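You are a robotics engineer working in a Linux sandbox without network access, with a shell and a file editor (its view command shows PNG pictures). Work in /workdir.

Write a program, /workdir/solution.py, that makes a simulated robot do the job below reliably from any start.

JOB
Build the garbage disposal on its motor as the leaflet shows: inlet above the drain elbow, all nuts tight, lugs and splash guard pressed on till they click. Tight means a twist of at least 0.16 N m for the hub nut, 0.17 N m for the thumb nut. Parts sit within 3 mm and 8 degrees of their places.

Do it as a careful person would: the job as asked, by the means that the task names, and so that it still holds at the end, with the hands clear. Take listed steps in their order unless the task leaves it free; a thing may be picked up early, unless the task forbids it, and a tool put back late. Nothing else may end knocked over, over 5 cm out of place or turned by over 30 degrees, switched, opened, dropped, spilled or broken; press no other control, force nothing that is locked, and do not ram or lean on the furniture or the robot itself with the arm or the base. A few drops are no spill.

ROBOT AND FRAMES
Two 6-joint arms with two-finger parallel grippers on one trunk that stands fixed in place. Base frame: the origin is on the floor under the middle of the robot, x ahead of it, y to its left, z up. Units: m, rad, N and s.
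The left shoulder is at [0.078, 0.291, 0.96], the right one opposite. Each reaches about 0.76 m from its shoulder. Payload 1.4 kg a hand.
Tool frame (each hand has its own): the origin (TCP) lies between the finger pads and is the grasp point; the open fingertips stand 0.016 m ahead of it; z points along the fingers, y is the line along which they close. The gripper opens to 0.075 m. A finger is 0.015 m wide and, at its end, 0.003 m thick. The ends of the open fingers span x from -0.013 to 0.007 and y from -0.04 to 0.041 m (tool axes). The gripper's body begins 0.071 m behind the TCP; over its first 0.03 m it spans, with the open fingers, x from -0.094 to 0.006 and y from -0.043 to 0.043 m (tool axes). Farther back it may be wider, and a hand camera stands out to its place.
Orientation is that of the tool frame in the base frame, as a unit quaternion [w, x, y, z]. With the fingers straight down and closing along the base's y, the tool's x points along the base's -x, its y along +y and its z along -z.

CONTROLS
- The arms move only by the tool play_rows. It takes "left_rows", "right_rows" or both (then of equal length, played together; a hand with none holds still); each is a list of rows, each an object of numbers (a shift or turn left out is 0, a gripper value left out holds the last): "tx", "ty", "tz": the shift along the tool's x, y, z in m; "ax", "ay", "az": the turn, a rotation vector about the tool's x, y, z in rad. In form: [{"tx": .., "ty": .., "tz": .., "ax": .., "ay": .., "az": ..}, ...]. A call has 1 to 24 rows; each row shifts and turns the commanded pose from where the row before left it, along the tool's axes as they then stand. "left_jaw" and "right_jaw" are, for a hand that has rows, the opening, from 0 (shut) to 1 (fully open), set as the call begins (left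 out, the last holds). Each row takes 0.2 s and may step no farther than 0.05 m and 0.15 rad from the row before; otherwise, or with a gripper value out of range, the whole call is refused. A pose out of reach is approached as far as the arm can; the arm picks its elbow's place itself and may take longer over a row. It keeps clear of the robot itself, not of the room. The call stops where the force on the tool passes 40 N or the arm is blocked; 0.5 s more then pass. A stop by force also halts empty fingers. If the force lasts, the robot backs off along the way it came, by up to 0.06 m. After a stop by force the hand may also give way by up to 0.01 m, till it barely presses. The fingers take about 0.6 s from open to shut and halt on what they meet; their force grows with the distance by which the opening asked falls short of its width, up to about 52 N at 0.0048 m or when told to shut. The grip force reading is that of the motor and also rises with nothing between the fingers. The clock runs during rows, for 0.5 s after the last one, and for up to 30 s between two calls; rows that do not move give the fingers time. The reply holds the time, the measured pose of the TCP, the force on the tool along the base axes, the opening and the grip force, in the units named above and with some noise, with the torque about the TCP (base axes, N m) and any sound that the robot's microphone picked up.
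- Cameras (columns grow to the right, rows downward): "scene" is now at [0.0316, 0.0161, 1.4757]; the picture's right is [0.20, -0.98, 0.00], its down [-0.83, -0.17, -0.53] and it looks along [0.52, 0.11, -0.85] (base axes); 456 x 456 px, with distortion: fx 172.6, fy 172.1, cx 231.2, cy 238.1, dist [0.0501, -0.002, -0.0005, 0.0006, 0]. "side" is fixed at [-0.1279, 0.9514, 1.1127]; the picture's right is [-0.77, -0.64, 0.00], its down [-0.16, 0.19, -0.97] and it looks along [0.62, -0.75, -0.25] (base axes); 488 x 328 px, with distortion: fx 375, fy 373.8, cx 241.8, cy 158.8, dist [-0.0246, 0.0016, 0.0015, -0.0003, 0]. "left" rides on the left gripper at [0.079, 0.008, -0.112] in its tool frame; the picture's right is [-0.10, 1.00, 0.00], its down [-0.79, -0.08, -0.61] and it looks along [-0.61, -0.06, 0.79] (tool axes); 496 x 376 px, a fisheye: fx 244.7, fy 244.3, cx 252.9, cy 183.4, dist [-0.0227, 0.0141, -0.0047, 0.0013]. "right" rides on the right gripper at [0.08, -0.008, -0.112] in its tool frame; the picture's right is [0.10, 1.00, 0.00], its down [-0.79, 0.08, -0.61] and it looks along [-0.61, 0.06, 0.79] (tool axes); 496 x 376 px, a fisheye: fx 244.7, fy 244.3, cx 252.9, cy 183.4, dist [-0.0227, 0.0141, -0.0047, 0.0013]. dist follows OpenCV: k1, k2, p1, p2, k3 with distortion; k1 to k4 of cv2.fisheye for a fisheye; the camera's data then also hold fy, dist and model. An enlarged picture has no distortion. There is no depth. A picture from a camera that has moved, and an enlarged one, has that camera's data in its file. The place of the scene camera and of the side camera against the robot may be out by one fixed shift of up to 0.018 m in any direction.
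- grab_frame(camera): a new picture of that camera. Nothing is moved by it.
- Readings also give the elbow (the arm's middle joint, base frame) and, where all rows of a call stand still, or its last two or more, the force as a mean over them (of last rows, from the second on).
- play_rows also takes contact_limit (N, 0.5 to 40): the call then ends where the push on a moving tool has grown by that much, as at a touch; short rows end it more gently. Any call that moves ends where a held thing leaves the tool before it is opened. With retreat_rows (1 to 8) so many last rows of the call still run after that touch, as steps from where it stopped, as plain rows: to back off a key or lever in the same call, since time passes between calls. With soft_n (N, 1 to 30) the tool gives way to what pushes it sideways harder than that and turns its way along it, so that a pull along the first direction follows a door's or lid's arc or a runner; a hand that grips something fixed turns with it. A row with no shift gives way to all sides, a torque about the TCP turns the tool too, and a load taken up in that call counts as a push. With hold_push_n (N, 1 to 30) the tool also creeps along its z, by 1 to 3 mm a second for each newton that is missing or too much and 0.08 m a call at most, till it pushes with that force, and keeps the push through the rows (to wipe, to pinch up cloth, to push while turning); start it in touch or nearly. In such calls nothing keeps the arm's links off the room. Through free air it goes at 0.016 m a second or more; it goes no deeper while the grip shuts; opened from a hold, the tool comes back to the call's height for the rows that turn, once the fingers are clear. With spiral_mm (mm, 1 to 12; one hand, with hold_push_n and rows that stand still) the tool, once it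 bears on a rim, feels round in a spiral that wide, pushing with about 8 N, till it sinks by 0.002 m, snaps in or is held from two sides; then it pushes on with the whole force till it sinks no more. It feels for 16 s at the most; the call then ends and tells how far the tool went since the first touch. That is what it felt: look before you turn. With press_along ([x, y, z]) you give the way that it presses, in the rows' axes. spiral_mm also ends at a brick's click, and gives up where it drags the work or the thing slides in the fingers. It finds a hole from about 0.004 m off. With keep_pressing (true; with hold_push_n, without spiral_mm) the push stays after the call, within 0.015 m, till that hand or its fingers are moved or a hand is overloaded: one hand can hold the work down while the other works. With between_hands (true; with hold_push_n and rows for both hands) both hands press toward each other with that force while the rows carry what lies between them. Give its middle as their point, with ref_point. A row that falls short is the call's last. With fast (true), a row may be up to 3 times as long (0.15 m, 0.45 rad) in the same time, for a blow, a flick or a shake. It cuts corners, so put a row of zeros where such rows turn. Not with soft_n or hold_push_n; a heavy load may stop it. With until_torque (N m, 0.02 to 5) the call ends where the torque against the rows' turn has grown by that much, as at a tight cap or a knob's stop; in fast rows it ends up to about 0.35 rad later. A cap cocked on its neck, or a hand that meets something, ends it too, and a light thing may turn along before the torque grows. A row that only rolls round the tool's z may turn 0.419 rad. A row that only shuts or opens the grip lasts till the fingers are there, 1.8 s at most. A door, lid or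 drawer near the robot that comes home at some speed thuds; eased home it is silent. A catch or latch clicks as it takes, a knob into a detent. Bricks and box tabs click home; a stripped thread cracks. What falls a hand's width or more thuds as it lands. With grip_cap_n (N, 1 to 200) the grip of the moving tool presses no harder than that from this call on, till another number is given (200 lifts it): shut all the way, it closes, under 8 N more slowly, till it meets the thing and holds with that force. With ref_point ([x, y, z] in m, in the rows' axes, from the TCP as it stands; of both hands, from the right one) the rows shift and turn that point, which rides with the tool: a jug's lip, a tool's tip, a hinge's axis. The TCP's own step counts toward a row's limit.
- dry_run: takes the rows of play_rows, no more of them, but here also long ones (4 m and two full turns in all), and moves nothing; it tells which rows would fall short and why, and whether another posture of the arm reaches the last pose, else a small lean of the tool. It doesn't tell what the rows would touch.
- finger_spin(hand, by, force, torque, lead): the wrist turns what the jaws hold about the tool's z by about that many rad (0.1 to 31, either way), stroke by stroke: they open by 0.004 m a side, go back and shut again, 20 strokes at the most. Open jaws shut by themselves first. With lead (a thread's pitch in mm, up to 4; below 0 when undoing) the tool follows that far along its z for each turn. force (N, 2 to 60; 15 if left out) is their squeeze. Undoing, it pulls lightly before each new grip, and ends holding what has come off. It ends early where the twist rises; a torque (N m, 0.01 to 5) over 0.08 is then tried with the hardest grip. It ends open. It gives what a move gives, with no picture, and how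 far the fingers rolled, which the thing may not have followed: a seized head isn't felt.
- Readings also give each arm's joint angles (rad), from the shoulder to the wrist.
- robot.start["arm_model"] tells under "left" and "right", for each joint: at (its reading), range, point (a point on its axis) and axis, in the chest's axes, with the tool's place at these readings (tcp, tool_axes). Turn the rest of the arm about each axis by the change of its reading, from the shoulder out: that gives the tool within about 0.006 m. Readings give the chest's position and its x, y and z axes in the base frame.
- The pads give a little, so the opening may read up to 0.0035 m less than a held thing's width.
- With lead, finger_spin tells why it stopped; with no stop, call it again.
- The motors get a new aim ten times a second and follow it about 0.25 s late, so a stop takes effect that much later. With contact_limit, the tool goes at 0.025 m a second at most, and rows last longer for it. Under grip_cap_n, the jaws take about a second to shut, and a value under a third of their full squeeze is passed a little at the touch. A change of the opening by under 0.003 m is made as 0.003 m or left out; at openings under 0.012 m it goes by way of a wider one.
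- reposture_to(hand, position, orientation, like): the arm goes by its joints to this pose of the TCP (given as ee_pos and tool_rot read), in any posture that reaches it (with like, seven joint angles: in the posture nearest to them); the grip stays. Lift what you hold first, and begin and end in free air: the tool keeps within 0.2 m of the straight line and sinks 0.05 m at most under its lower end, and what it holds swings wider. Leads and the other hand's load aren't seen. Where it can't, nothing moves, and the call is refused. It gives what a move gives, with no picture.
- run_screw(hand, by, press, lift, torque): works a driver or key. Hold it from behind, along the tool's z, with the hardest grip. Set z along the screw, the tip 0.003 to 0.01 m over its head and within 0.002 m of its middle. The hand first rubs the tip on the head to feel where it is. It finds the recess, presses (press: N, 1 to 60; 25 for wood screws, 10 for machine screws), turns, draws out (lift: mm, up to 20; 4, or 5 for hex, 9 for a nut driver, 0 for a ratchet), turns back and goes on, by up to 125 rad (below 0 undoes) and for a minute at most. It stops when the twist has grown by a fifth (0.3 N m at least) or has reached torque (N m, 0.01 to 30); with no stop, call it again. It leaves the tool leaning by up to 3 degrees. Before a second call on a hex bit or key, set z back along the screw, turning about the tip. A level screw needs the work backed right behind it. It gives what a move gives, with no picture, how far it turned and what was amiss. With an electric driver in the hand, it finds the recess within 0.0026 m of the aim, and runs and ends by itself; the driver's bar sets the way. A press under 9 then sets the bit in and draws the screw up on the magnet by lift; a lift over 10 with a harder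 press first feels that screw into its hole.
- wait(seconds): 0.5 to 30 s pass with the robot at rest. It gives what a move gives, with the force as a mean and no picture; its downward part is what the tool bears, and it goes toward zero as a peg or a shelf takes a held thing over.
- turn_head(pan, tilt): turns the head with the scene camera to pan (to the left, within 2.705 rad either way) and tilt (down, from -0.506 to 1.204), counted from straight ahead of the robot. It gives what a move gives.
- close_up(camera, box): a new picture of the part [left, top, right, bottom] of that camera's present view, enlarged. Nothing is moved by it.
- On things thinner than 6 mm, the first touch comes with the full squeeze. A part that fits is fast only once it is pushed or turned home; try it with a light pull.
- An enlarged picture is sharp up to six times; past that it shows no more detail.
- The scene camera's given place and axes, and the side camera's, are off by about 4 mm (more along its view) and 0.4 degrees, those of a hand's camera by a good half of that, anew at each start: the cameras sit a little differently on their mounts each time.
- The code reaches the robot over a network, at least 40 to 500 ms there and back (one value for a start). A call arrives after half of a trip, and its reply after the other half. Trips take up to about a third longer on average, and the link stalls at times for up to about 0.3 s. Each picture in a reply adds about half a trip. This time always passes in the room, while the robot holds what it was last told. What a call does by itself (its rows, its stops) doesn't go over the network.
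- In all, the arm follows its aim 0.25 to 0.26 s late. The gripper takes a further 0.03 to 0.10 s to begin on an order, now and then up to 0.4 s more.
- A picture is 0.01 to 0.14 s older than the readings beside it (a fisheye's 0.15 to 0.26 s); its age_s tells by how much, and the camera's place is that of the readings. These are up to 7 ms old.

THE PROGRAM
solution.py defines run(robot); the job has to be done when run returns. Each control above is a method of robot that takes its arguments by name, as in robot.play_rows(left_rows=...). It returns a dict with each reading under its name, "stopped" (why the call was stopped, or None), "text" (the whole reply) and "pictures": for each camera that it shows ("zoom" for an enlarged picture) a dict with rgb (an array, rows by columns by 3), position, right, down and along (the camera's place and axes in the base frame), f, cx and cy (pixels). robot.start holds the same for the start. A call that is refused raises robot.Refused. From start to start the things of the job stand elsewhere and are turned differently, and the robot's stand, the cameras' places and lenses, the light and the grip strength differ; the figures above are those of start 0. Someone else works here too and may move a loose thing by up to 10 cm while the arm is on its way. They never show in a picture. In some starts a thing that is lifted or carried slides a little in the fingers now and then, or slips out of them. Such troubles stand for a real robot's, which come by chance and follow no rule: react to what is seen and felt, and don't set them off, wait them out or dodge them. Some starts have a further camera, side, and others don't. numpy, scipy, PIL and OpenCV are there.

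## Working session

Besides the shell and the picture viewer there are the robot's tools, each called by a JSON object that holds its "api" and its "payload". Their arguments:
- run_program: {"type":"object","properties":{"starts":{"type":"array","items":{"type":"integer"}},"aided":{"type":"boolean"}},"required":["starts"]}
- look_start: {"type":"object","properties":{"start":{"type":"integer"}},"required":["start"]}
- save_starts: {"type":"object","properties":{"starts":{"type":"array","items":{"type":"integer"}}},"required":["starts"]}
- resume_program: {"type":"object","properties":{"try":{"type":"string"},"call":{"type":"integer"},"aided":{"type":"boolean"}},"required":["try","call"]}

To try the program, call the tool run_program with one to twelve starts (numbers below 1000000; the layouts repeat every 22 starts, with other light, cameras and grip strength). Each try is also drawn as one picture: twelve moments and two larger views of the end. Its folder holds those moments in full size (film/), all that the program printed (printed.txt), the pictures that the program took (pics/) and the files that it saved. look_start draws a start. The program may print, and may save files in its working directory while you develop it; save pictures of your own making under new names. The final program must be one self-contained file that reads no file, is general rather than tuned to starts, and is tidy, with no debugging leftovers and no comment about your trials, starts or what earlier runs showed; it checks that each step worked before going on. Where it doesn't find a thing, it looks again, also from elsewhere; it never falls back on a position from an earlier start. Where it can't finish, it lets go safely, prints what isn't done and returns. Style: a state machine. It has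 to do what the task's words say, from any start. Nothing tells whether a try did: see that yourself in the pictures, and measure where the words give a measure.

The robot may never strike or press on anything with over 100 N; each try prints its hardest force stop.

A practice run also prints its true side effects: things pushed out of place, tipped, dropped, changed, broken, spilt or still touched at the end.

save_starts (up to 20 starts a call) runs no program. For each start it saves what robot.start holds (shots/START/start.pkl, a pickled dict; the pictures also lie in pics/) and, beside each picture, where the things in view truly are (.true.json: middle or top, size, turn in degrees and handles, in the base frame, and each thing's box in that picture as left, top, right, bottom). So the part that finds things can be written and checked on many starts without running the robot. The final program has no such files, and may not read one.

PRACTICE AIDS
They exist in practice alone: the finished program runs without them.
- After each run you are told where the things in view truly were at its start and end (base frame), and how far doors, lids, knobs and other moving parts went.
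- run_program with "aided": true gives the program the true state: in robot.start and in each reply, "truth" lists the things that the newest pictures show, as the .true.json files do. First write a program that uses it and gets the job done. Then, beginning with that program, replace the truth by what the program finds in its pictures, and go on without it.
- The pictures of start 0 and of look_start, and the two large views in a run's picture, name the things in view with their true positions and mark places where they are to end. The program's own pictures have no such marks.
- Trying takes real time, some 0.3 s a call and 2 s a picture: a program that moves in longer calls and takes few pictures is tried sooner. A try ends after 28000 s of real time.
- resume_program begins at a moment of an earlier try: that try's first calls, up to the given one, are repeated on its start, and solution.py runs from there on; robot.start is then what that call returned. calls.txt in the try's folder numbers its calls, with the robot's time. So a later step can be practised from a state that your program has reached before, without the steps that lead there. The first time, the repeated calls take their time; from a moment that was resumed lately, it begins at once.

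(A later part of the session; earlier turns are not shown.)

```bash
cd /workdir; cat src/i_job.py
```

```text
# ---------------------------------------------------------------- fitting parts

class Seat:
    """A step of the leaflet: a part's place on its carrier (mm), and the turn after which the place repeats (0: any).
    The fit begins at the height entry over the place, and the fingers leave the part at the height rest."""

    def __init__(self, name, at, period, entry, rest=0, pitch=0, carrier='motor'):
        self.name, self.carrier, self.T = name, carrier, flat(*(np.array(at) * MM))
        self.period, self.entry, self.rest, self.pitch = period * DEG, entry * MM, rest * MM, pitch * MM
        self.part, self.done, self.turned, self.presses = None, False, 0.0, 0


def leaflet_steps():
    return [Seat('seal', (0, 0, 126), 0, 36),
            Seat('turntable', (0, 0, 136), 0, 26),
            *[Seat('lug', (k * PIN_RADIUS, 0, 4), 180, 10, carrier='turntable') for k in (1, -1)],
            Seat('hub nut', (0, 0, 152), 0, 10, rest=7, pitch=1.25),
            Seat('grind ring', (0, 0, 126), 0, 15),
            Seat('gasket', (0, 0, 140), 0, 19, rest=17),
            Seat('hopper', (0, 0, 149), 360, 16),
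            *[Seat('thumb nut', ear / MM + 155 * UP, 0, 10, rest=6, pitch=1.0) for ear in EARS],
            Seat('mounting ring', (0, 0, 211), 120, 22),
            Seat('splash guard', (0, 0, 219), 0, 14),
            Seat('stopper', (0, 0, 222), 0, 17, rest=3)]


PRESSING = {'lug': [Grip((0, 0), a, tilt * DEG, 12, 0, 0) for a in np.arange(0, 360, 30) * DEG for tilt in (0, 15, 30)],
            'splash guard': [Grip(15 * heading(a), a, tilt * DEG, 20, 0, 75)
                             for a in np.arange(0, 360, 15) * DEG for tilt in (5, 15, 25, 35)]}
TIGHT_TWIST = 0.42


class Workshop(Bench):
    """The ways to fit a part to the seat that is at hand."""

    def __init__(self, robot):
        super().__init__(robot)
        self.seats, self.seat = leaflet_steps(), None

    @property
    def carrier(self):
        return self.named(self.seat.carrier)[0]

    @property
    def place(self):
        return self.carrier.T @ self.seat.T

    def see_place(self, arm, hiding=()):
        """A view of the seat, the part's place as it shows there, and the solids that may hide a part in it."""
        motor, mesh, carrier = self.motor, self.assembly(), self.carrier
        focus = (self.place[:3, 3] + np.r_[motor.at[:2], self.place[2, 3]]) / 2 + (self.seat.entry - 0.015) * UP
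        view = arm.close_view(focus, 0.095)
        others = arm.own_solids() + ([(arm.held.mesh, arm.load)] if arm.held else [])
        cov = carried(arm.model.doubt(arm.angles) * 2, arm.T[:3, 3], motor.at) + spread((2, 2, 0), (0, 0, 1))
        mesh.middle, mesh.radius = apply(inv(motor.T), focus), 0.06
        fit = locate(view, mesh, motor.T, cov, others + list(hiding), tries=2)
        note('assembly', fit.score, fit.points, apart(fit.T @ pose(mesh.middle), motor.T @ pose(mesh.middle))); shot(view, [(mesh, fit.T)] + ([(arm.held.mesh, arm.load)] if arm.held else []), 'assembly', arm.own_solids())  #DBG
        if fit.score < 0.35:
            raise Setback('the motor is not where it was', motor)
        seen = fit.T @ inv(motor.T) @ carrier.T
        if carrier is not motor:
            turn = locate(view, carrier.kind.mesh, seen, spread(0.3, (0.2, 0.2, 5)),
                          others + [(motor.kind.mesh, fit.T), *hiding], np.array([0, -8, 8]) * DEG)
            note('carrier', turn.score, apart(turn.T, seen))  #DBG
            if turn.score > 0.4:
                carrier.T, seen = carrier.T @ flat(0, 0, 0, yaw_of(inv(seen) @ turn.T)), turn.T
        return view, seen @ self.seat.T, others + [(mesh, fit.T)]

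    def see_part(self, arm, part):
        """The seat's place as the hand sees it, and the part's pose against that place (None if it isn't near)."""
        part.fit_on(None)
        view, place, others = self.see_place(arm, [part.solid])
        guess = place @ flat(0, 0, self.seat.rest / 2 * bool(self.seat.pitch), yaw_of(inv(self.place) @ part.T))
        yaws = all_yaws(part.kind) if self.seat.pitch else (0,)
        fit = locate(view, part.kind.mesh, guess, spread((1, 1, 5), (2, 2, 6)), others, yaws)
        if fit.score < 0.5:
            wider = locate(view, part.kind.mesh, raised(guess, self.seat.entry / 2), spread(7, 8), others, yaws)
            fit = wider if wider.score > fit.score + 0.1 else fit
        note('part', part.name, fit.score, fit.points, apart(fit.T, place @ flat(0, 0, 0, yaw_of(inv(place) @ guess)))); shot(view, [(part.kind.mesh, fit.T)], 'part', others)  #DBG
        return place, inv(place) @ fit.T if fit.score > 0.35 else None

    def line_up(self, arm, height):
        """Brings the held part to a height right over its place; gives the pose in which it is to end."""
        for attempt in range(7):
            place = self.see_place(arm)[1]
            turn = yaw_of(inv(place) @ arm.load)
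            goal = place @ flat(0, 0, 0, turn - wrap(turn, self.seat.period or 1e-9))
            miss = apart(raised(goal, height), arm.load)
            note('miss', miss)  #DBG
            if attempt == 6 or (norm(miss[:2]) < (0.4 + 0.06 * attempt) * MM and abs(miss[2]) < 2 * MM
                                and norm(miss[3:]) < (0.8 + 0.1 * attempt) * DEG):
                return goal
            arm.settle(raised(goal, height) @ inv(arm.hold), 0.8 if attempt == 0 else 0.5)

    def sink(self, arm, goal):
        """Lowers the held part onto its seat, first just past the entry; tells whether it went down."""
        seat = self.seat
        stages = [(seat.entry - 0.010, seat.entry - 0.003)] * (seat.entry - seat.rest > 0.012)
        for aim, enough in stages + [(seat.rest - 0.005, seat.rest + (0.002 if seat.pitch else 0.0035))]:
            for more in (0, 0.003):
                now = raised(goal, arm.load[2, 3] - goal[2, 3])
                arm.jiggle(now @ inv(arm.hold), raised(goal, aim - more) @ inv(arm.hold))
                note('  sink to', (aim - more) * 1e3, apart(arm.load, goal), arm.force / 1e3)  #DBG
                if arm.load[2, 3] - goal[2, 3] < enough:
                    break
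            else:
                return False
        return True

    def push(self, arm, T):
        """Pushes straight down at T, harder and harder till it clicks."""
        for force in range(10, 39, 4):
            arm.follow([arm.pushing(T, -force * UP)], 0.008, after=2)
            note('push', force, apart(arm.T, T), arm.force / 1e3)  #DBG
            if arm.clicked or arm.force[2] > 32:
                break
        arm.move(T, step=0.015)


class Wrench:
    """An arm that turns a nut by a grip, with strokes from the heading first down to last."""

    def __init__(self, arm, grip, first, last, seat):
        self.arm, self.grip, self.first, self.last, self.seat = arm, grip, first, last, seat
        self.axis = None

    @property
    def yaw(self):
        middle = (self.first + self.last) / 2
        return middle + wrap(yaw_of(self.arm.T @ inv(self.grip.T)) - middle)

    def at(self, yaw, down=0.0):
        height = max(self.seat.rest - self.seat.turned * self.seat.pitch / (2 * np.pi), 0)
        return raised(flat(*self.axis, yaw), height - down) @ self.grip.T

    def swing(self, yaw, down=0.0, fast=True, **options):
        yaws = np.linspace(self.yaw, yaw, 2 + int(abs(yaw - self.yaw) / (0.33 if fast else 0.14)))
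        return self.arm.move(*[self.at(y, down) for y in yaws[1:]], step=0.05, fast=fast, **options)

    def open_at(self, yaw):
        self.swing(yaw, gap=0.036, before=1, learn=0.5)
        note('  back', apart(self.arm.T, self.at(yaw)))  #DBG

    def stroke(self, down=MM, wary=False):
        """Shuts on the nut and turns it to the end of the range; tells whether it ran freely."""
        start = self.yaw
        free = self.swing(self.last, down, not wary, gap=0, before=2, grip_cap_n=25,
                          **({'until_torque': 0.15} if wary else {}))
        self.seat.turned += start - self.yaw
        note('  turn', self.seat.turned, apart(self.arm.T, self.at(self.yaw)), self.arm.gap, self.arm.twist, free)  #DBG
        if self.arm.gap < self.grip.width - 0.005:
            raise Setback('the fingers lost the %s' % self.seat.name)
        return free and self.arm.twist < 0.24

    def tighten(self, yaw):
        """Turns the nut in small steps with the hardest grip; tells whether its twist got high enough."""
        self.open_at(yaw)
        self.arm.arrive(self.at(yaw))
        self.arm.jaws(0)
        twists = [0.0]
        for aim in np.arange(yaw, max(yaw - 1.0, self.last - 0.1), -3.5 * DEG)[1:]:
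            self.arm.move(self.at(aim), after=1)
            twists.append(self.arm.twist)
            note('  twist', self.arm.twist, apart(self.arm.T, self.at(aim)), self.arm.gap)  #DBG
            if min(twists[-2:]) > TIGHT_TWIST - 0.06 and twists[-1] > TIGHT_TWIST:
                break
        self.seat.turned += yaw - self.yaw
        self.arm.move(self.at(self.yaw))
        self.arm.jaws(0.036)
        return np.mean(sorted(twists)[-3:]) > TIGHT_TWIST - 0.1


# ---------------------------------------------------------------- the state machine

class Job(Workshop):
    """Each state is a method that gives the next one. A setback in any of them leads to recover."""

    def __init__(self, robot):
        super().__init__(robot)
        self.transfer = self.tow = self.arm = self.wrench = self.trouble = None
        self.setbacks = self.detours = self.tows = 0

    def run(self, state):
        while state:
            checkpoint(self, state)  #DBG
            try:
                state = state()
            except Setback as setback:
                print('Setback: %s.' % setback)
                note('SETBACK', setback)  #DBG
                self.trouble, self.setbacks = setback, self.setbacks + 1
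                state = self.recover if self.setbacks < 20 else self.finish

    def start(self):
        for arm in self.arms:
            arm.find_fingers() or arm.find_fingers()
        self.survey()
        return self.calibrate

    def calibrate(self):
        """Each hand looks at the parts from a few places, to learn where it truly is."""
        parts = [t for t in self.things if t.name != 'leaflet']
        X, sizes = np.array([t.at for t in parts]), np.array([t.kind.radius + 0.02 for t in parts])
        for arm in (arm for arm in self.arms if not arm.trusted):
            sightings = 0
            for roll in (0, -0.6, 0.6, -1.2, 1.2):
                posts = lookouts(arm, Obstacles(self.things), (roll,))
                if posts and sightings < 3:
                    self.reach(arm, max(posts, key=lambda T: sizes @ in_sight(T @ arm.mount, X)), FULL_GAP)
                    sightings += arm.find_self(self.things)
            arm.trusted = sightings >= 2
        if not any(arm.trusted for arm in self.arms):
            raise Setback('neither hand sees the parts')
        return self.hunt if self.missing() else self.choose

    def review(self):
        self.survey()
        if not any(arm.trusted for arm in self.arms):
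            return self.calibrate
        return self.hunt if self.missing() else self.choose

    def hunt(self):
        """The hands' cameras seek what the scene camera has not found, first where that one sees no bare table."""
        X = grid(0.02)
        X = X[(depth_inside(self.hull, X) > -0.2) & (reach_to(X) < 0.82) & (platform_gap(X) > 0.02)]
        X = X[[not any(overlap(Thing('lug', pose(p)), t) for t in self.things if not t.on) for p in X]]
        unseen = ~unshaded(self.head.T[:3, 3], X, self.things) | (norm(X[:, None] - self.head.bare).min(1) > 0.012)
        weight = (0.1 + unseen) * np.exp(np.minimum(depth_inside(self.hull, X), 0) / 0.06)
        if self.trouble and self.trouble.thing:
            weight += np.exp(-(norm((X - self.trouble.thing.at)[:, :2]) / 0.1) ** 2)
        self.comb(X, weight, 8)
        if self.missing():
            self.setbacks += 5
            raise Setback('the %s cannot be found' % self.missing()[0])
        return self.choose

    def choose(self):
        self.seat = next((seat for seat in self.seats if not seat.done), None)
        if self.seat is None or self.detours > 30:
            return self.finish
        if self.seat.part:
            return self.revisit
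        return self.make_room if self.tows < 3 else self.plan

    def make_room(self):
        """Draws the motor into easy reach if it stands too far away, and clears its site of parts in the way."""
        tow = self.tow = plan_tow(self.arms, self.motor, self.things, self.hull, 1 + 3 * self.tows)
        note('tow', tow.arm and tow.arm.name, tow.grip and round(tow.grip.floor / MM), tow.path[0], tow.path[-1], [t.name for t in tow.blocking])  #DBG
        if tow.blocking:
            if self.clear_away(tow.blocking, tow.path[-1], [Thing('motor', T) for T in tow.path[::-3]]):
                return self.move_aside
            for thing in tow.blocking:
                thing.stuck = True
            return self.make_room
        if tow.arm:
            self.tows += 1
            return self.pull
        self.tows = 3
        return self.choose

    def clear_away(self, things, site, reserved):
        """Plans to set the handiest of the things aside, clear of the reserved places and handy to the site."""
        arms = [min((arm for arm in self.arms if arm.trusted), key=lambda arm: norm(arm.base - site[:3, 3]))]

        def transfer(thing):
            later = Planner(arms, thing, self.others(self.motor) + grown(site, thing))
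            return set_aside(self.planner(thing), free_spots(thing, self.things + reserved, self.hull, arms),
                             lambda T: min(later.ease(T), 20))

        self.transfer = cheapest(map(transfer, things))
        return self.transfer is not None

    def pull(self):
        self.detours += 1
        self.draw(self.tow)
        if self.tow.thing is self.motor:
            self.find_motor()
        return self.choose

    def plan(self):
        """Finds the best way to bring a part to the seat: straight there, or by way of a free place on the table."""
        seat, place = self.seat, raised(self.place, self.seat.rest)

        def onward(planner, source):
            def slant(arm, goal):
                return (seat.name == 'turntable') * np.sin(yaw_of(goal) - bearing(goal[:3, 3] - arm.base)) ** 2
            return planner.best(source, turns(place, seat.period), seat.entry + 0.015 - seat.rest, 8 * MM, slant)

        def relay(planner):
            arms = sorted(planner.arms, key=lambda arm: norm(arm.base - place[:3, 3]))[:1] + planner.near(planner.thing.T)
            return set_aside(planner, free_spots(planner.thing, self.things, self.hull, arms),
                             lambda T: 1.5 + getattr(onward(planner, T), 'cost', np.inf))

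        planners = [self.planner(t) for t in self.named(seat.name) if t.loose]
        direct = self.transfer = cheapest(onward(planner, planner.thing.T) for planner in planners)
        if direct is None or direct.cost > 5:
            self.transfer = cheapest([direct, *(relay(p) for p in planners if p.can_take(p.thing.T))])
        note('plan', seat.name, direct and direct.cost, self.transfer and (self.transfer.arm.name, round(self.transfer.grip.tilt / DEG), round(self.transfer.cost, 1), self.transfer is direct))  #DBG
        if self.transfer:
            return self.fetch if self.transfer is direct else self.move_aside
        for planner in (p for p in planners if not p.can_take(p.thing.T)):
            part = planner.thing
            self.tow = plan_draw(planner)
            if self.tow:
                return self.pull
            near = [t for t in self.others(part) if t.loose and norm(t.at - part.at) < 0.3]
            if self.clear_away([t for t in near if self.planner(part, t).can_take(part.T)], self.motor.T, [part]):
                return self.move_aside
        self.setbacks += 5
        raise Setback('no hand can bring the %s to its place' % seat.name)

    def move_aside(self):
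        transfer = self.transfer
        self.detours += 1
        self.pick(transfer.arm, transfer.thing, transfer.grip)
        self.put_down(transfer.arm, as_held(transfer.arm, transfer.goal))
        return self.choose

    def fetch(self):
        transfer, seat = self.transfer, self.seat
        arm, grip, goal = transfer.arm, transfer.grip, transfer.goal
        if seat.pitch:
            obstacles = Obstacles(self.others(transfer.thing))
            last, first = roll_range(arm, goal[:3, 3], grip, obstacles)
            starts = [(awkwardness(arm, flat(*goal[:3, 3], yaw) @ grip.T, 0.036, 0.02, obstacles) - min(yaw - last, 2), yaw)
                      for yaw in np.arange(last, first, 0.1)]
            goal = flat(*goal[:3, 3], min(starts)[1]) if starts and min(starts)[0] < np.inf else goal
            self.wrench = Wrench(arm, grip, first, last, seat) if starts else None
        self.pick(arm, transfer.thing, grip)
        self.travel(arm, raised(as_held(arm, goal), seat.entry + 0.015 - seat.rest) @ inv(arm.hold))
        arm.find_self(self.things)
        self.measure_hold(arm)
        self.arm = arm
        return self.insert

    def insert(self):
        arm, seat = self.arm, self.seat
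        for attempt in range(5):
            goal = self.line_up(arm, seat.entry + 0.004)
            if self.measure_hold(arm) > 0.7 * MM and attempt % 2 == 0:
                continue
            arm.clicked = False
            if self.sink(arm, goal):
                break
            arm.move(raised(goal, seat.entry + 0.007) @ inv(arm.hold), step=0.008)
            self.measure_hold(arm)
        else:
            raise Setback('the %s does not go onto its seat' % seat.name)
        part = seat.part = arm.held
        seat.turned = 0.0
        part.fit_on(self.carrier)
        if seat.name == 'lug':
            self.push(arm, goal @ inv(arm.hold))
        if seat.pitch and self.wrench:
            self.wrench.axis = goal[:3, 3]
            self.wrench.stroke(down=0.004)
        self.let_go(arm)
        return self.inspect

    def revisit(self):
        """Goes back to a part that is on its seat but not yet done, to look at it."""
        part = self.seat.part
        views = [(awkwardness(arm, T, FULL_GAP, 0.02, Obstacles(self.things)) + tilt, arm, T)
                 for arm in self.arms if arm.trusted for tilt in (0.1, 0.3, 0.5, 0.7)
                 for roll in (-1, 0, 1) for R in [tool_axes(bearing(part.at - arm.base), tilt) @ rot(2, roll)]
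                 for T in [pose(part.at + (part.kind.height + 0.045) * UP, R)]]
        _, self.arm, T = min(views, key=lambda view: view[0])
        self.reach(self.arm, T, FULL_GAP)
        return self.inspect

    def inspect(self):
        """Checks that the part sits in its place, and goes on to fasten it if it has to be fastened."""
        arm, seat, part = self.arm, self.seat, self.seat.part
        off = self.see_part(arm, part)[1]
        if off is None:
            seat.part = None
            raise Setback('the %s is not on its seat' % seat.name, part)
        unscrewed = seat.pitch and not seat.done
        turn = yaw_of(off)
        if (norm(off[:2, 3]) > 3 * MM or off[2, 3] > 3.5 * MM + seat.rest * bool(unscrewed) or lean_of(off) > 5 * DEG
                or abs(wrap(turn, seat.period or 1e-9)) > 7 * DEG):
            part.T, seat.part, seat.done = self.place @ off, None, False
            raise Setback('the %s sits badly' % seat.name)
        part.fit_on(self.carrier)
        part.T = self.place @ flat(0, 0, np.clip(off[2, 3], 0, seat.rest) if unscrewed else 0, turn)
        if unscrewed:
            return self.screw
        if seat.name in PRESSING and not arm.clicked:
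            return self.press
        seat.done = True
        return self.choose

    def press(self):
        """Presses a lug or the splash guard home with the fingertips."""
        seat, part = self.seat, self.seat.part
        seat.presses += 1
        if seat.presses > 3:
            self.setbacks += 20
            raise Setback('the %s does not click' % seat.name)
        obstacles = Obstacles(self.others(part))
        options = [(awkwardness(arm, part.T @ grip.T, grip.width, 0.03, obstacles) + abs(grip.tilt - 15 * DEG), arm, grip)
                   for arm in self.arms if arm.trusted for grip in PRESSING[seat.name]]
        _, arm, grip = min(options, key=lambda option: option[0])
        self.arm, arm.clicked = arm, False
        self.reach(arm, raised(part.T @ grip.T, 0.03), max(grip.width, 0.036))
        T = self.see_place(arm)[1] @ inv(self.place) @ part.T @ grip.T
        arm.arrive(raised(T, 0.006), gap=grip.width)
        self.push(arm, T)
        arm.move(raised(T, 0.03), gap=max(grip.width, 0.036))
        return self.inspect

    def screw(self):
        """Runs the nut down its thread, stroke by stroke, till it binds."""
        seat, nut = self.seat, self.seat.part
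        obstacles = Obstacles(self.others(nut))
        strokes = [Wrench(arm, *best_stroke(arm, self.place[:3, 3], nut.kind, obstacles), seat)
                   for arm in self.arms if arm.trusted]
        wrench = self.wrench = max(strokes, key=lambda w: w.first - w.last + 0.3 * (w.arm is self.arm))
        note('wrench', wrench.arm.name, wrench.grip and wrench.grip.tilt / DEG, wrench.first - wrench.last)  #DBG
        if wrench.first - wrench.last < 0.5:
            self.setbacks += 20
            raise Setback('no hand has room to turn the %s' % seat.name)
        arm = self.arm = wrench.arm
        wrench.axis = self.place[:3, 3]
        yaw = min(np.arange(wrench.last, wrench.first, 0.1),
                  key=lambda y: awkwardness(arm, wrench.at(y), 0.036, 0.03, obstacles))
        self.reach(arm, raised(wrench.at(yaw), wrench.grip.over + 0.015), 0.036)
        wrench.axis = self.see_place(arm)[1][:3, 3]
        arm.arrive(raised(wrench.at(yaw), wrench.grip.over + 0.005))
        arm.settle(wrench.at(yaw), 0)
        return self.run_down

    def run_down(self):
        seat, wrench = self.seat, self.wrench
        whole = 2 * np.pi * seat.rest / seat.pitch
        while seat.turned < 1.8 * whole:
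            wrench.open_at(wrench.first)
            if not wrench.stroke(wary=seat.turned + wrench.first - wrench.last > whole - 4):
                return self.tighten
        seat.part.fit_on(None)
        seat.part = None
        raise Setback('the %s does not take on its thread' % seat.name)

    def tighten(self):
        seat, wrench = self.seat, self.wrench
        period = seat.part.kind.period
        yaw = wrench.yaw + period * np.floor((min(wrench.first, (wrench.first + wrench.last) / 2 + 0.9) - wrench.yaw) / period)
        if not wrench.tighten(yaw):
            return self.run_down
        seat.done = True
        self.arm.shift((wrench.grip.over + 0.025) * UP, step=0.015)
        seat.part.T = self.place
        return self.inspect

    def recover(self):
        """Frees the hands, forgets what may have moved, and goes on to look over the table."""
        thing = self.trouble.thing
        if self.transfer:
            self.transfer.grip.blame += 1.5
        for arm in self.arms:
            if arm.held and arm.held.on:
                self.let_go(arm)
            elif arm.T[2, 3] < TABLE_Z + 0.25:
                if not arm.held:
                    arm.jaws(min(arm.gap + 0.012, FULL_GAP))
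                arm.move(raised(arm.T, 0.04), step=0.015)
        if thing and thing.name == 'motor' and any(t.on for t in self.things):
            self.find_motor()
        elif thing in self.things and not thing.on:
            self.things.remove(thing)
        for arm in self.arms:
            self.unload(arm)
        return self.review

    def unload(self, arm):
        """Puts what the hand holds on a free place of the table."""
        if arm.held:
            planner = self.planner(arm.held)
            goals = [T for spot in free_spots(arm.held, self.things, self.hull, [arm]) for T in turns(flat(*spot), 0)]
            goal = min(goals, key=lambda T: planner.rate(arm, T @ arm.grip.T, arm.grip.width + 0.012, 0.03, 0))
            self.put_down(arm, as_held(arm, goal))

    def finish(self):
        """Empties the hands, takes them clear, and tells what is not done."""
        for arm in self.arms:
            with contextlib.suppress(Setback):
                self.let_go(arm) if arm.held and arm.held.on else self.unload(arm)
            with contextlib.suppress(Setback):
                if not arm.held:
                    arm.jaws(max(arm.gap, 0.036))
                self.stow(arm)
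        left = [seat.name for seat in self.seats if not seat.done]
        print('Not done: %s.' % ', '.join(left) if left else 'The disposal is built.')
        note('END', left)  #DBG


def run(robot):
    job = Job(robot)
    job.run(job.start)
```

```bash
cd /workdir; cat src/g_survey.py
```

```text
# ---------------------------------------------------------------- finding things

COUNTS = {'motor': 1, 'hopper': 1, 'gasket': 1, 'grind ring': 1, 'mounting ring': 1, 'turntable': 1,
          'splash guard': 1, 'stopper': 1, 'seal': 1, 'lug': 2, 'hub nut': 1, 'thumb nut': 3}


def grid(spacing, lo=(-0.12, -1.1), hi=(0.95, 1.1)):
    x, y = np.meshgrid(np.arange(lo[0], hi[0], spacing), np.arange(lo[1], hi[1], spacing))
    return np.c_[x.ravel(), y.ravel(), np.full(x.size, TABLE_Z)]


def reach_to(X):
    """The level distance of points from the nearer arm's base."""
    return np.min([norm((X - arm_base(side))[..., :2]) for side in SIDES.values()], axis=0)


def colours_at(view, X):
    """Brightness, red over green and green over blue (all as logs) at those of the points that are in view."""
    uv = view.project(X)
    u, v = np.round(uv[view.inside(uv, 1)]).astype(int).T
    r, g, b = view.smooth(1.0)[0][v, u].T
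    return np.c_[g, r - g, g - b]


def table_colour(view, X):
    """The colour of the table: the widest bright and warm stretch among the points."""
    seen = colours_at(view, X)
    warmth = np.exp(seen[:, 0]) * (np.clip(seen[:, 1], -1, 0.25) + np.clip(seen[:, 2], -1, 0.3))
    return np.median(seen[warmth >= np.percentile(warmth, 75)], axis=0)


def like_table(seen, table):
    d = seen - table
    return (d[:, 0] > -1.0) & (np.abs(d[:, 1]) < 0.07) & (np.abs(d[:, 2]) < 0.09)


def looks_right(view, thing, table, others):
    """Whether a thing has its colour and lies on the table."""
    mesh, kind = thing.kind.mesh, thing.kind
    tops = apply(thing.T, mesh.quads.mean(1))[mesh.quad_normals @ thing.T[2, :3] > 0.7]
    own = colours_at(view, tops[~hidden(view, tops, [thing.solid, *others])])
    ring = np.array([thing.at + (kind.radius + 0.008) * heading(a) for a in np.arange(0, 6.28, 0.2)])
    ring[:, 2] = TABLE_Z
    around = colours_at(view, ring[~hidden(view, ring, [thing.solid, *others])])
    plain = like_table(around, table)
    if len(own) < 3 or plain.sum() < max(3, 0.45 * len(around)):
        return False
    light, red, yellow = np.median(own, axis=0) - np.median(around[plain], axis=0)
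    thing.dbg = (light, red, yellow, plain.mean())  #DBG
    warmth = red + yellow
    black = -0.6 < warmth < 0.06 and light < -0.4
    steel = -0.6 < warmth < (0.02 if thing.name == 'grind ring' else -0.04) and light > -0.42
    return {'gasket': red > 0.35, 'seal': warmth < -0.6, 'lug': yellow > 0.1, 'thumb nut': black,
            'splash guard': black}.get(thing.name, steel)


def face(view, thing, others):
    """Turns the motor or the hopper to that one of its three like headings in which its pipe shows best."""
    poses, gains = [thing.T @ flat(0, 0, 0, k * 120 * DEG) for k in range(3)], []
    for T in poses:
        X, along = outline(view, PIPES[thing.name], T, [(thing.kind.mesh, T), *others], 2000)[:2]
        gain = 0.0
        if len(X):
            evidence, place = edge_evidence(view, *edge_normals(view, T, X, along), 5, 1.0)
            gain = ((evidence * np.exp(-0.5 * (place / 2) ** 2)).max(1) - 0.4).sum() / view.scale_at(thing.at) / MM
        gains.append(gain)
    gains[0] += thing.sureness
    note('face', thing.name, *gains)  #DBG
    thing.T, thing.sureness = poses[int(np.argmax(gains))], np.diff(np.sort(gains))[1]


def overhead(views, X, scale=900):
    """One view straight down on the points of the table, from views that were taken from one place."""
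    T = pose(views[0].T[:3, 3], np.diag([1.0, -1.0, -1.0]))
    f = scale * (T[2, 3] - TABLE_Z)
    uv = (X - T[:3, 3])[:, :2] * (scale, -scale)
    c = 0.04 * scale - uv.min(0)
    size = tuple(int(n) for n in np.ptp(uv, axis=0) + 0.08 * scale)
    total = np.zeros((size[1], size[0], 4), np.float32)
    for view in views:
        ramps = [np.minimum(np.arange(n), np.arange(n)[::-1]).clip(0, 30) / 30 for n in view.rgb.shape[:2]]
        weight = np.outer(*ramps)[..., None].astype(np.float32) ** 2
        intrinsics = [np.array([[k, 0, m[0]], [0, k, m[1]], [0, 0, 1]]) for k, m in ((f, c), (view.f, view.c))]
        warp = intrinsics[0] @ T[:3, :3].T @ view.T[:3, :3] @ np.linalg.inv(intrinsics[1])
        total += cv2.warpPerspective(np.dstack([view.rgb * weight, weight]), warp, size)
    return View(np.round(total[..., :3] / (total[..., 3:] + 1e-6)).astype(np.uint8), T, f, *c)


def likely_poses(view, kind, cells, half, others, count):
    """The poses on the table, within half of one of the cells' poses, at which a kind's outline fits best."""
    found = []
    for T in cells:
        middle = apply(T, kind.mesh.middle)
        scale = view.scale_at(middle)
        near = [(m, S) for m, S in others if norm(view.project(S[:3, 3]) - view.project(middle)) < 0.3 * scale]
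        shrink = int(np.clip(kind.radius * scale / 16, 2, 4))
        for score, shift in sweep(view, kind.mesh, T, near if half < 0.04 else (), half * scale, shrink, 3):
            found.append((score, shifted(T, view.on_plane(view.project(middle) + shift, middle[2]) - middle)))
    best = []
    for score, T in sorted(found, key=lambda c: -c[0]):
        if len(best) < count and all(norm(T[:3, 3] - S[:3, 3]) > 0.015 + 0.2 * kind.radius for S in best):
            best.append(T)
    return best


def all_yaws(kind):
    return np.arange(0, kind.period - 1e-6, 12 * DEG) if kind.period else np.zeros(1)


def grounded(view, kind, T):
    """The pose on the table at which a thing shows at the same place in the view as at T."""
    middle = view.on_plane(view.project(apply(T, kind.mesh.middle)), TABLE_Z + kind.mesh.middle[2])
    return flat(*middle[:2], TABLE_Z, yaw_of(T))


def overlap(a, b):
    """Whether two things on the table would stand in each other's way."""
    if b.name == 'leaflet':
        x, y, _ = apply(inv(b.T), a.at)
        return abs(y) < 0.21 and -a.kind.foot < x < 0.2
    return norm((a.at - b.at)[:2]) < a.kind.foot + b.kind.foot - 0.004


def search(view, names, region, known, table, hiding=(), half=0.06):
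    """Finds things of the names (one name for each thing) in a view, near the region's points of the table."""
    cells = [flat(*(2 * half * c)) for c in np.unique(np.round(region[:, :2] / (2 * half)), axis=0)]
    found = []
    for group in (set(PIPES), set(COUNTS) - set(PIPES)):
        others = [t.solid for t in known + found] + list(hiding)
        rivals = []
        for name in sorted(group & set(names)):
            kind = KINDS[name]
            big = kind.radius > 0.03
            least = 0.66 if 'nut' in name else 0.56
            starts = [T @ flat(0, 0, 0, a * DEG) for T in cells for a in ((0, 45, 90, 135) if name == 'lug' else (0,))]
            things = [Thing(name, T) for T in likely_poses(view, kind, starts, half + 0.006, others, 12 if big else 60)]
            likely = (t for t in things if not any(overlap(t, u) for u in known + found)
                      and (name in PIPES or looks_right(view, t, table, others)))
            for thing in itertools.islice(likely, names.count(name) + (2 if big else 4)):
                cov = spread((10, 10, 5) if big else (3, 3, 0.5), (0.2, 0.2, 7))
                fit = locate(view, kind.mesh, thing.T, cov, others, all_yaws(kind), 5 if name in PIPES else 3)
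                thing.T = fit.T
                if name in PIPES and fit.score > 0.4:
                    face(view, thing, others)
                    fit = refine(view, kind.mesh, thing.T, thing.T, cov, others, (3, 2, 1.5))
                thing.T = grounded(view, kind, fit.T)
                whole = len(outline(view, kind.mesh, fit.T)[0])
                ok = looks_right(view, thing, table, others)  #DBG
                note('   cand', name, thing.T, fit.score, fit.points, whole, ok, *getattr(thing, 'dbg', ()))  #DBG
                if fit.score > least and fit.points > 0.55 * whole and looks_right(view, thing, table, others):
                    rivals.append((fit.score, thing))
        for score, thing in sorted(rivals, key=lambda c: -c[0]):
            wanted = names.count(thing.name) > sum(t.name == thing.name for t in found)
            if wanted and not any(overlap(thing, t) for t in found):
                found.append(thing)
    return found


class Head:
    """The scene camera."""

    def __init__(self, robot):
        self.robot, self.lens = robot, robot.start['pictures']['scene']
        self.T = camera_pose(self.lens)
        self.table = self.bare = None

    def wide_view(self):
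        picture = self.robot.grab_frame(camera='scene')['pictures']['scene']
        rgb, f, cx, cy = straightened(picture, 1.3 * picture['f'], (700, 640))
        return View(rgb, self.T, f, cx, cy)

    def enlarged(self, box):
        picture = self.robot.close_up(camera='scene', box=[float(x) for x in box])['pictures']['zoom']
        return View(picture['rgb'], self.T, picture['f'], picture['cx'], picture['cy'])

    def close_view(self, centre, radius):
        return self.enlarged(box_round(self.lens, apply(inv(self.T), centre), radius))

    def find_table(self, view):
        """Learns the table's colour, and gives the points of it that show in a wide view."""
        X = grid(0.015)
        X = X[(reach_to(X) < 0.82) & view.inside(view.project(X), 2)]
        self.table = table_colour(view, X[(X[:, 0] > 0.25) & (reach_to(X) < 0.65)])
        seen = colours_at(view, X)
        X = X[like_table(seen, self.table) & (seen[:, 0] > self.table[0] - 0.7)]
        crowd = (norm(X[:, None, :2] - X[:, :2]) < 0.035).sum(1)
        return X[crowd >= 13]

    def table_view(self, X):
        """A sharp view from above on the points of the table."""
        size = self.lens['rgb'].shape[1]
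        rim = np.concatenate([X + 0.02 * heading(a) for a in np.arange(4) * np.pi / 2])
        uv = np.clip(lens_pixels(self.lens, apply(inv(self.T), rim)), 4, size - 4)
        side, views = 0.45 * self.lens['f'], []
        for row in np.unique((uv[:, 1] - uv[:, 1].min()) // side):
            top = uv[:, 1].min() + row * side
            u = uv[(uv[:, 1] >= top) & (uv[:, 1] < top + side), 0]
            for left in u.min() + side * np.unique((u - u.min()) // side):
                corner = np.minimum((left - 4, top - 4), size - side - 8)
                views.append(self.enlarged([*corner, *(corner + side + 8)]))
        return overhead(views, X)

    def find_leaflet(self, view):
        kind = KINDS['leaflet']
        X = grid(0.14, hi=(1.05, 1.1))
        cells = [flat(*p, bearing(p) + a * DEG) for p in X[(norm(X[:, :2]) > 0.5) & (reach_to(X) < 0.9)]
                 for a in range(-42, 43, 7)]
        fits = [locate(view, kind.mesh, T, spread((20, 20, 8), (0.5, 0.5, 6)), (), np.array([0, -4, 4]) * DEG)
                for T in likely_poses(view, kind, cells, 0.075, (), 4)]
        face_points = np.array([(0.5 * s, y, 0.866 * s) for s in np.arange(0.01, 0.3, 0.02)
                                for y in np.arange(-0.2, 0.21, 0.02)])
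        for fit in sorted(fits, key=lambda f: -f.score):
            seen = colours_at(view, apply(fit.T, face_points))[:, 0] - self.table[0]
            note('leaflet', fit.score, fit.T, len(seen), np.median(seen), seen.std())  #DBG
            if fit.score > 0.6 and len(seen) > 250 and np.median(seen) > -0.45 and seen.std() > 0.12:
                return [Thing('leaflet', fit.T)]
        return []

    def straighten(self, view, things):
        """Corrects the camera's height and lean so that the big things stand on the table, and measures all anew."""
        eye = self.T[:3, 3]
        parts = [t for t in things if t.name != 'leaflet']
        H, g = np.diag(np.array([12 * MM, 0.4 * DEG, 0.4 * DEG]) ** -2), np.zeros(3)
        for thing in (t for t in parts if t.kind.radius > 0.03):
            others = [t.solid for t in things if t is not thing]
            fit = refine(view, thing.kind.mesh, thing.T, thing.T, spread(20, (0.5, 0.5, 3)), others, (3, 2, 1.5))
            thing.T = fit.T
            row = np.array([1, (thing.at - eye)[1], -(thing.at - eye)[0]])
            weight = 1 / (fit.cov[2, 2] + (2 * MM) ** 2)
            H, g = H + weight * np.outer(row, row), g + weight * row * (TABLE_Z - thing.at[2])
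        rise, roll, pitch = np.linalg.solve(H, g)
        change = nudge(self.T, np.array([0, 0, rise, roll, pitch, 0])) @ inv(self.T)
        note('straighten', rise * 1e3, roll / DEG, pitch / DEG)  #DBG
        self.T, view.T = change @ self.T, change @ view.T
        for thing in things:
            thing.T = grounded(view, thing.kind, change @ thing.T)
        for thing in parts:
            others = [t.solid for t in things if t is not thing]
            fit = refine(view, thing.kind.mesh, thing.T, thing.T, spread((3, 3, 0.2), (0.1, 0.1, 5)), others, (2, 1.5))
            thing.T = level(fit.T, TABLE_Z)
```

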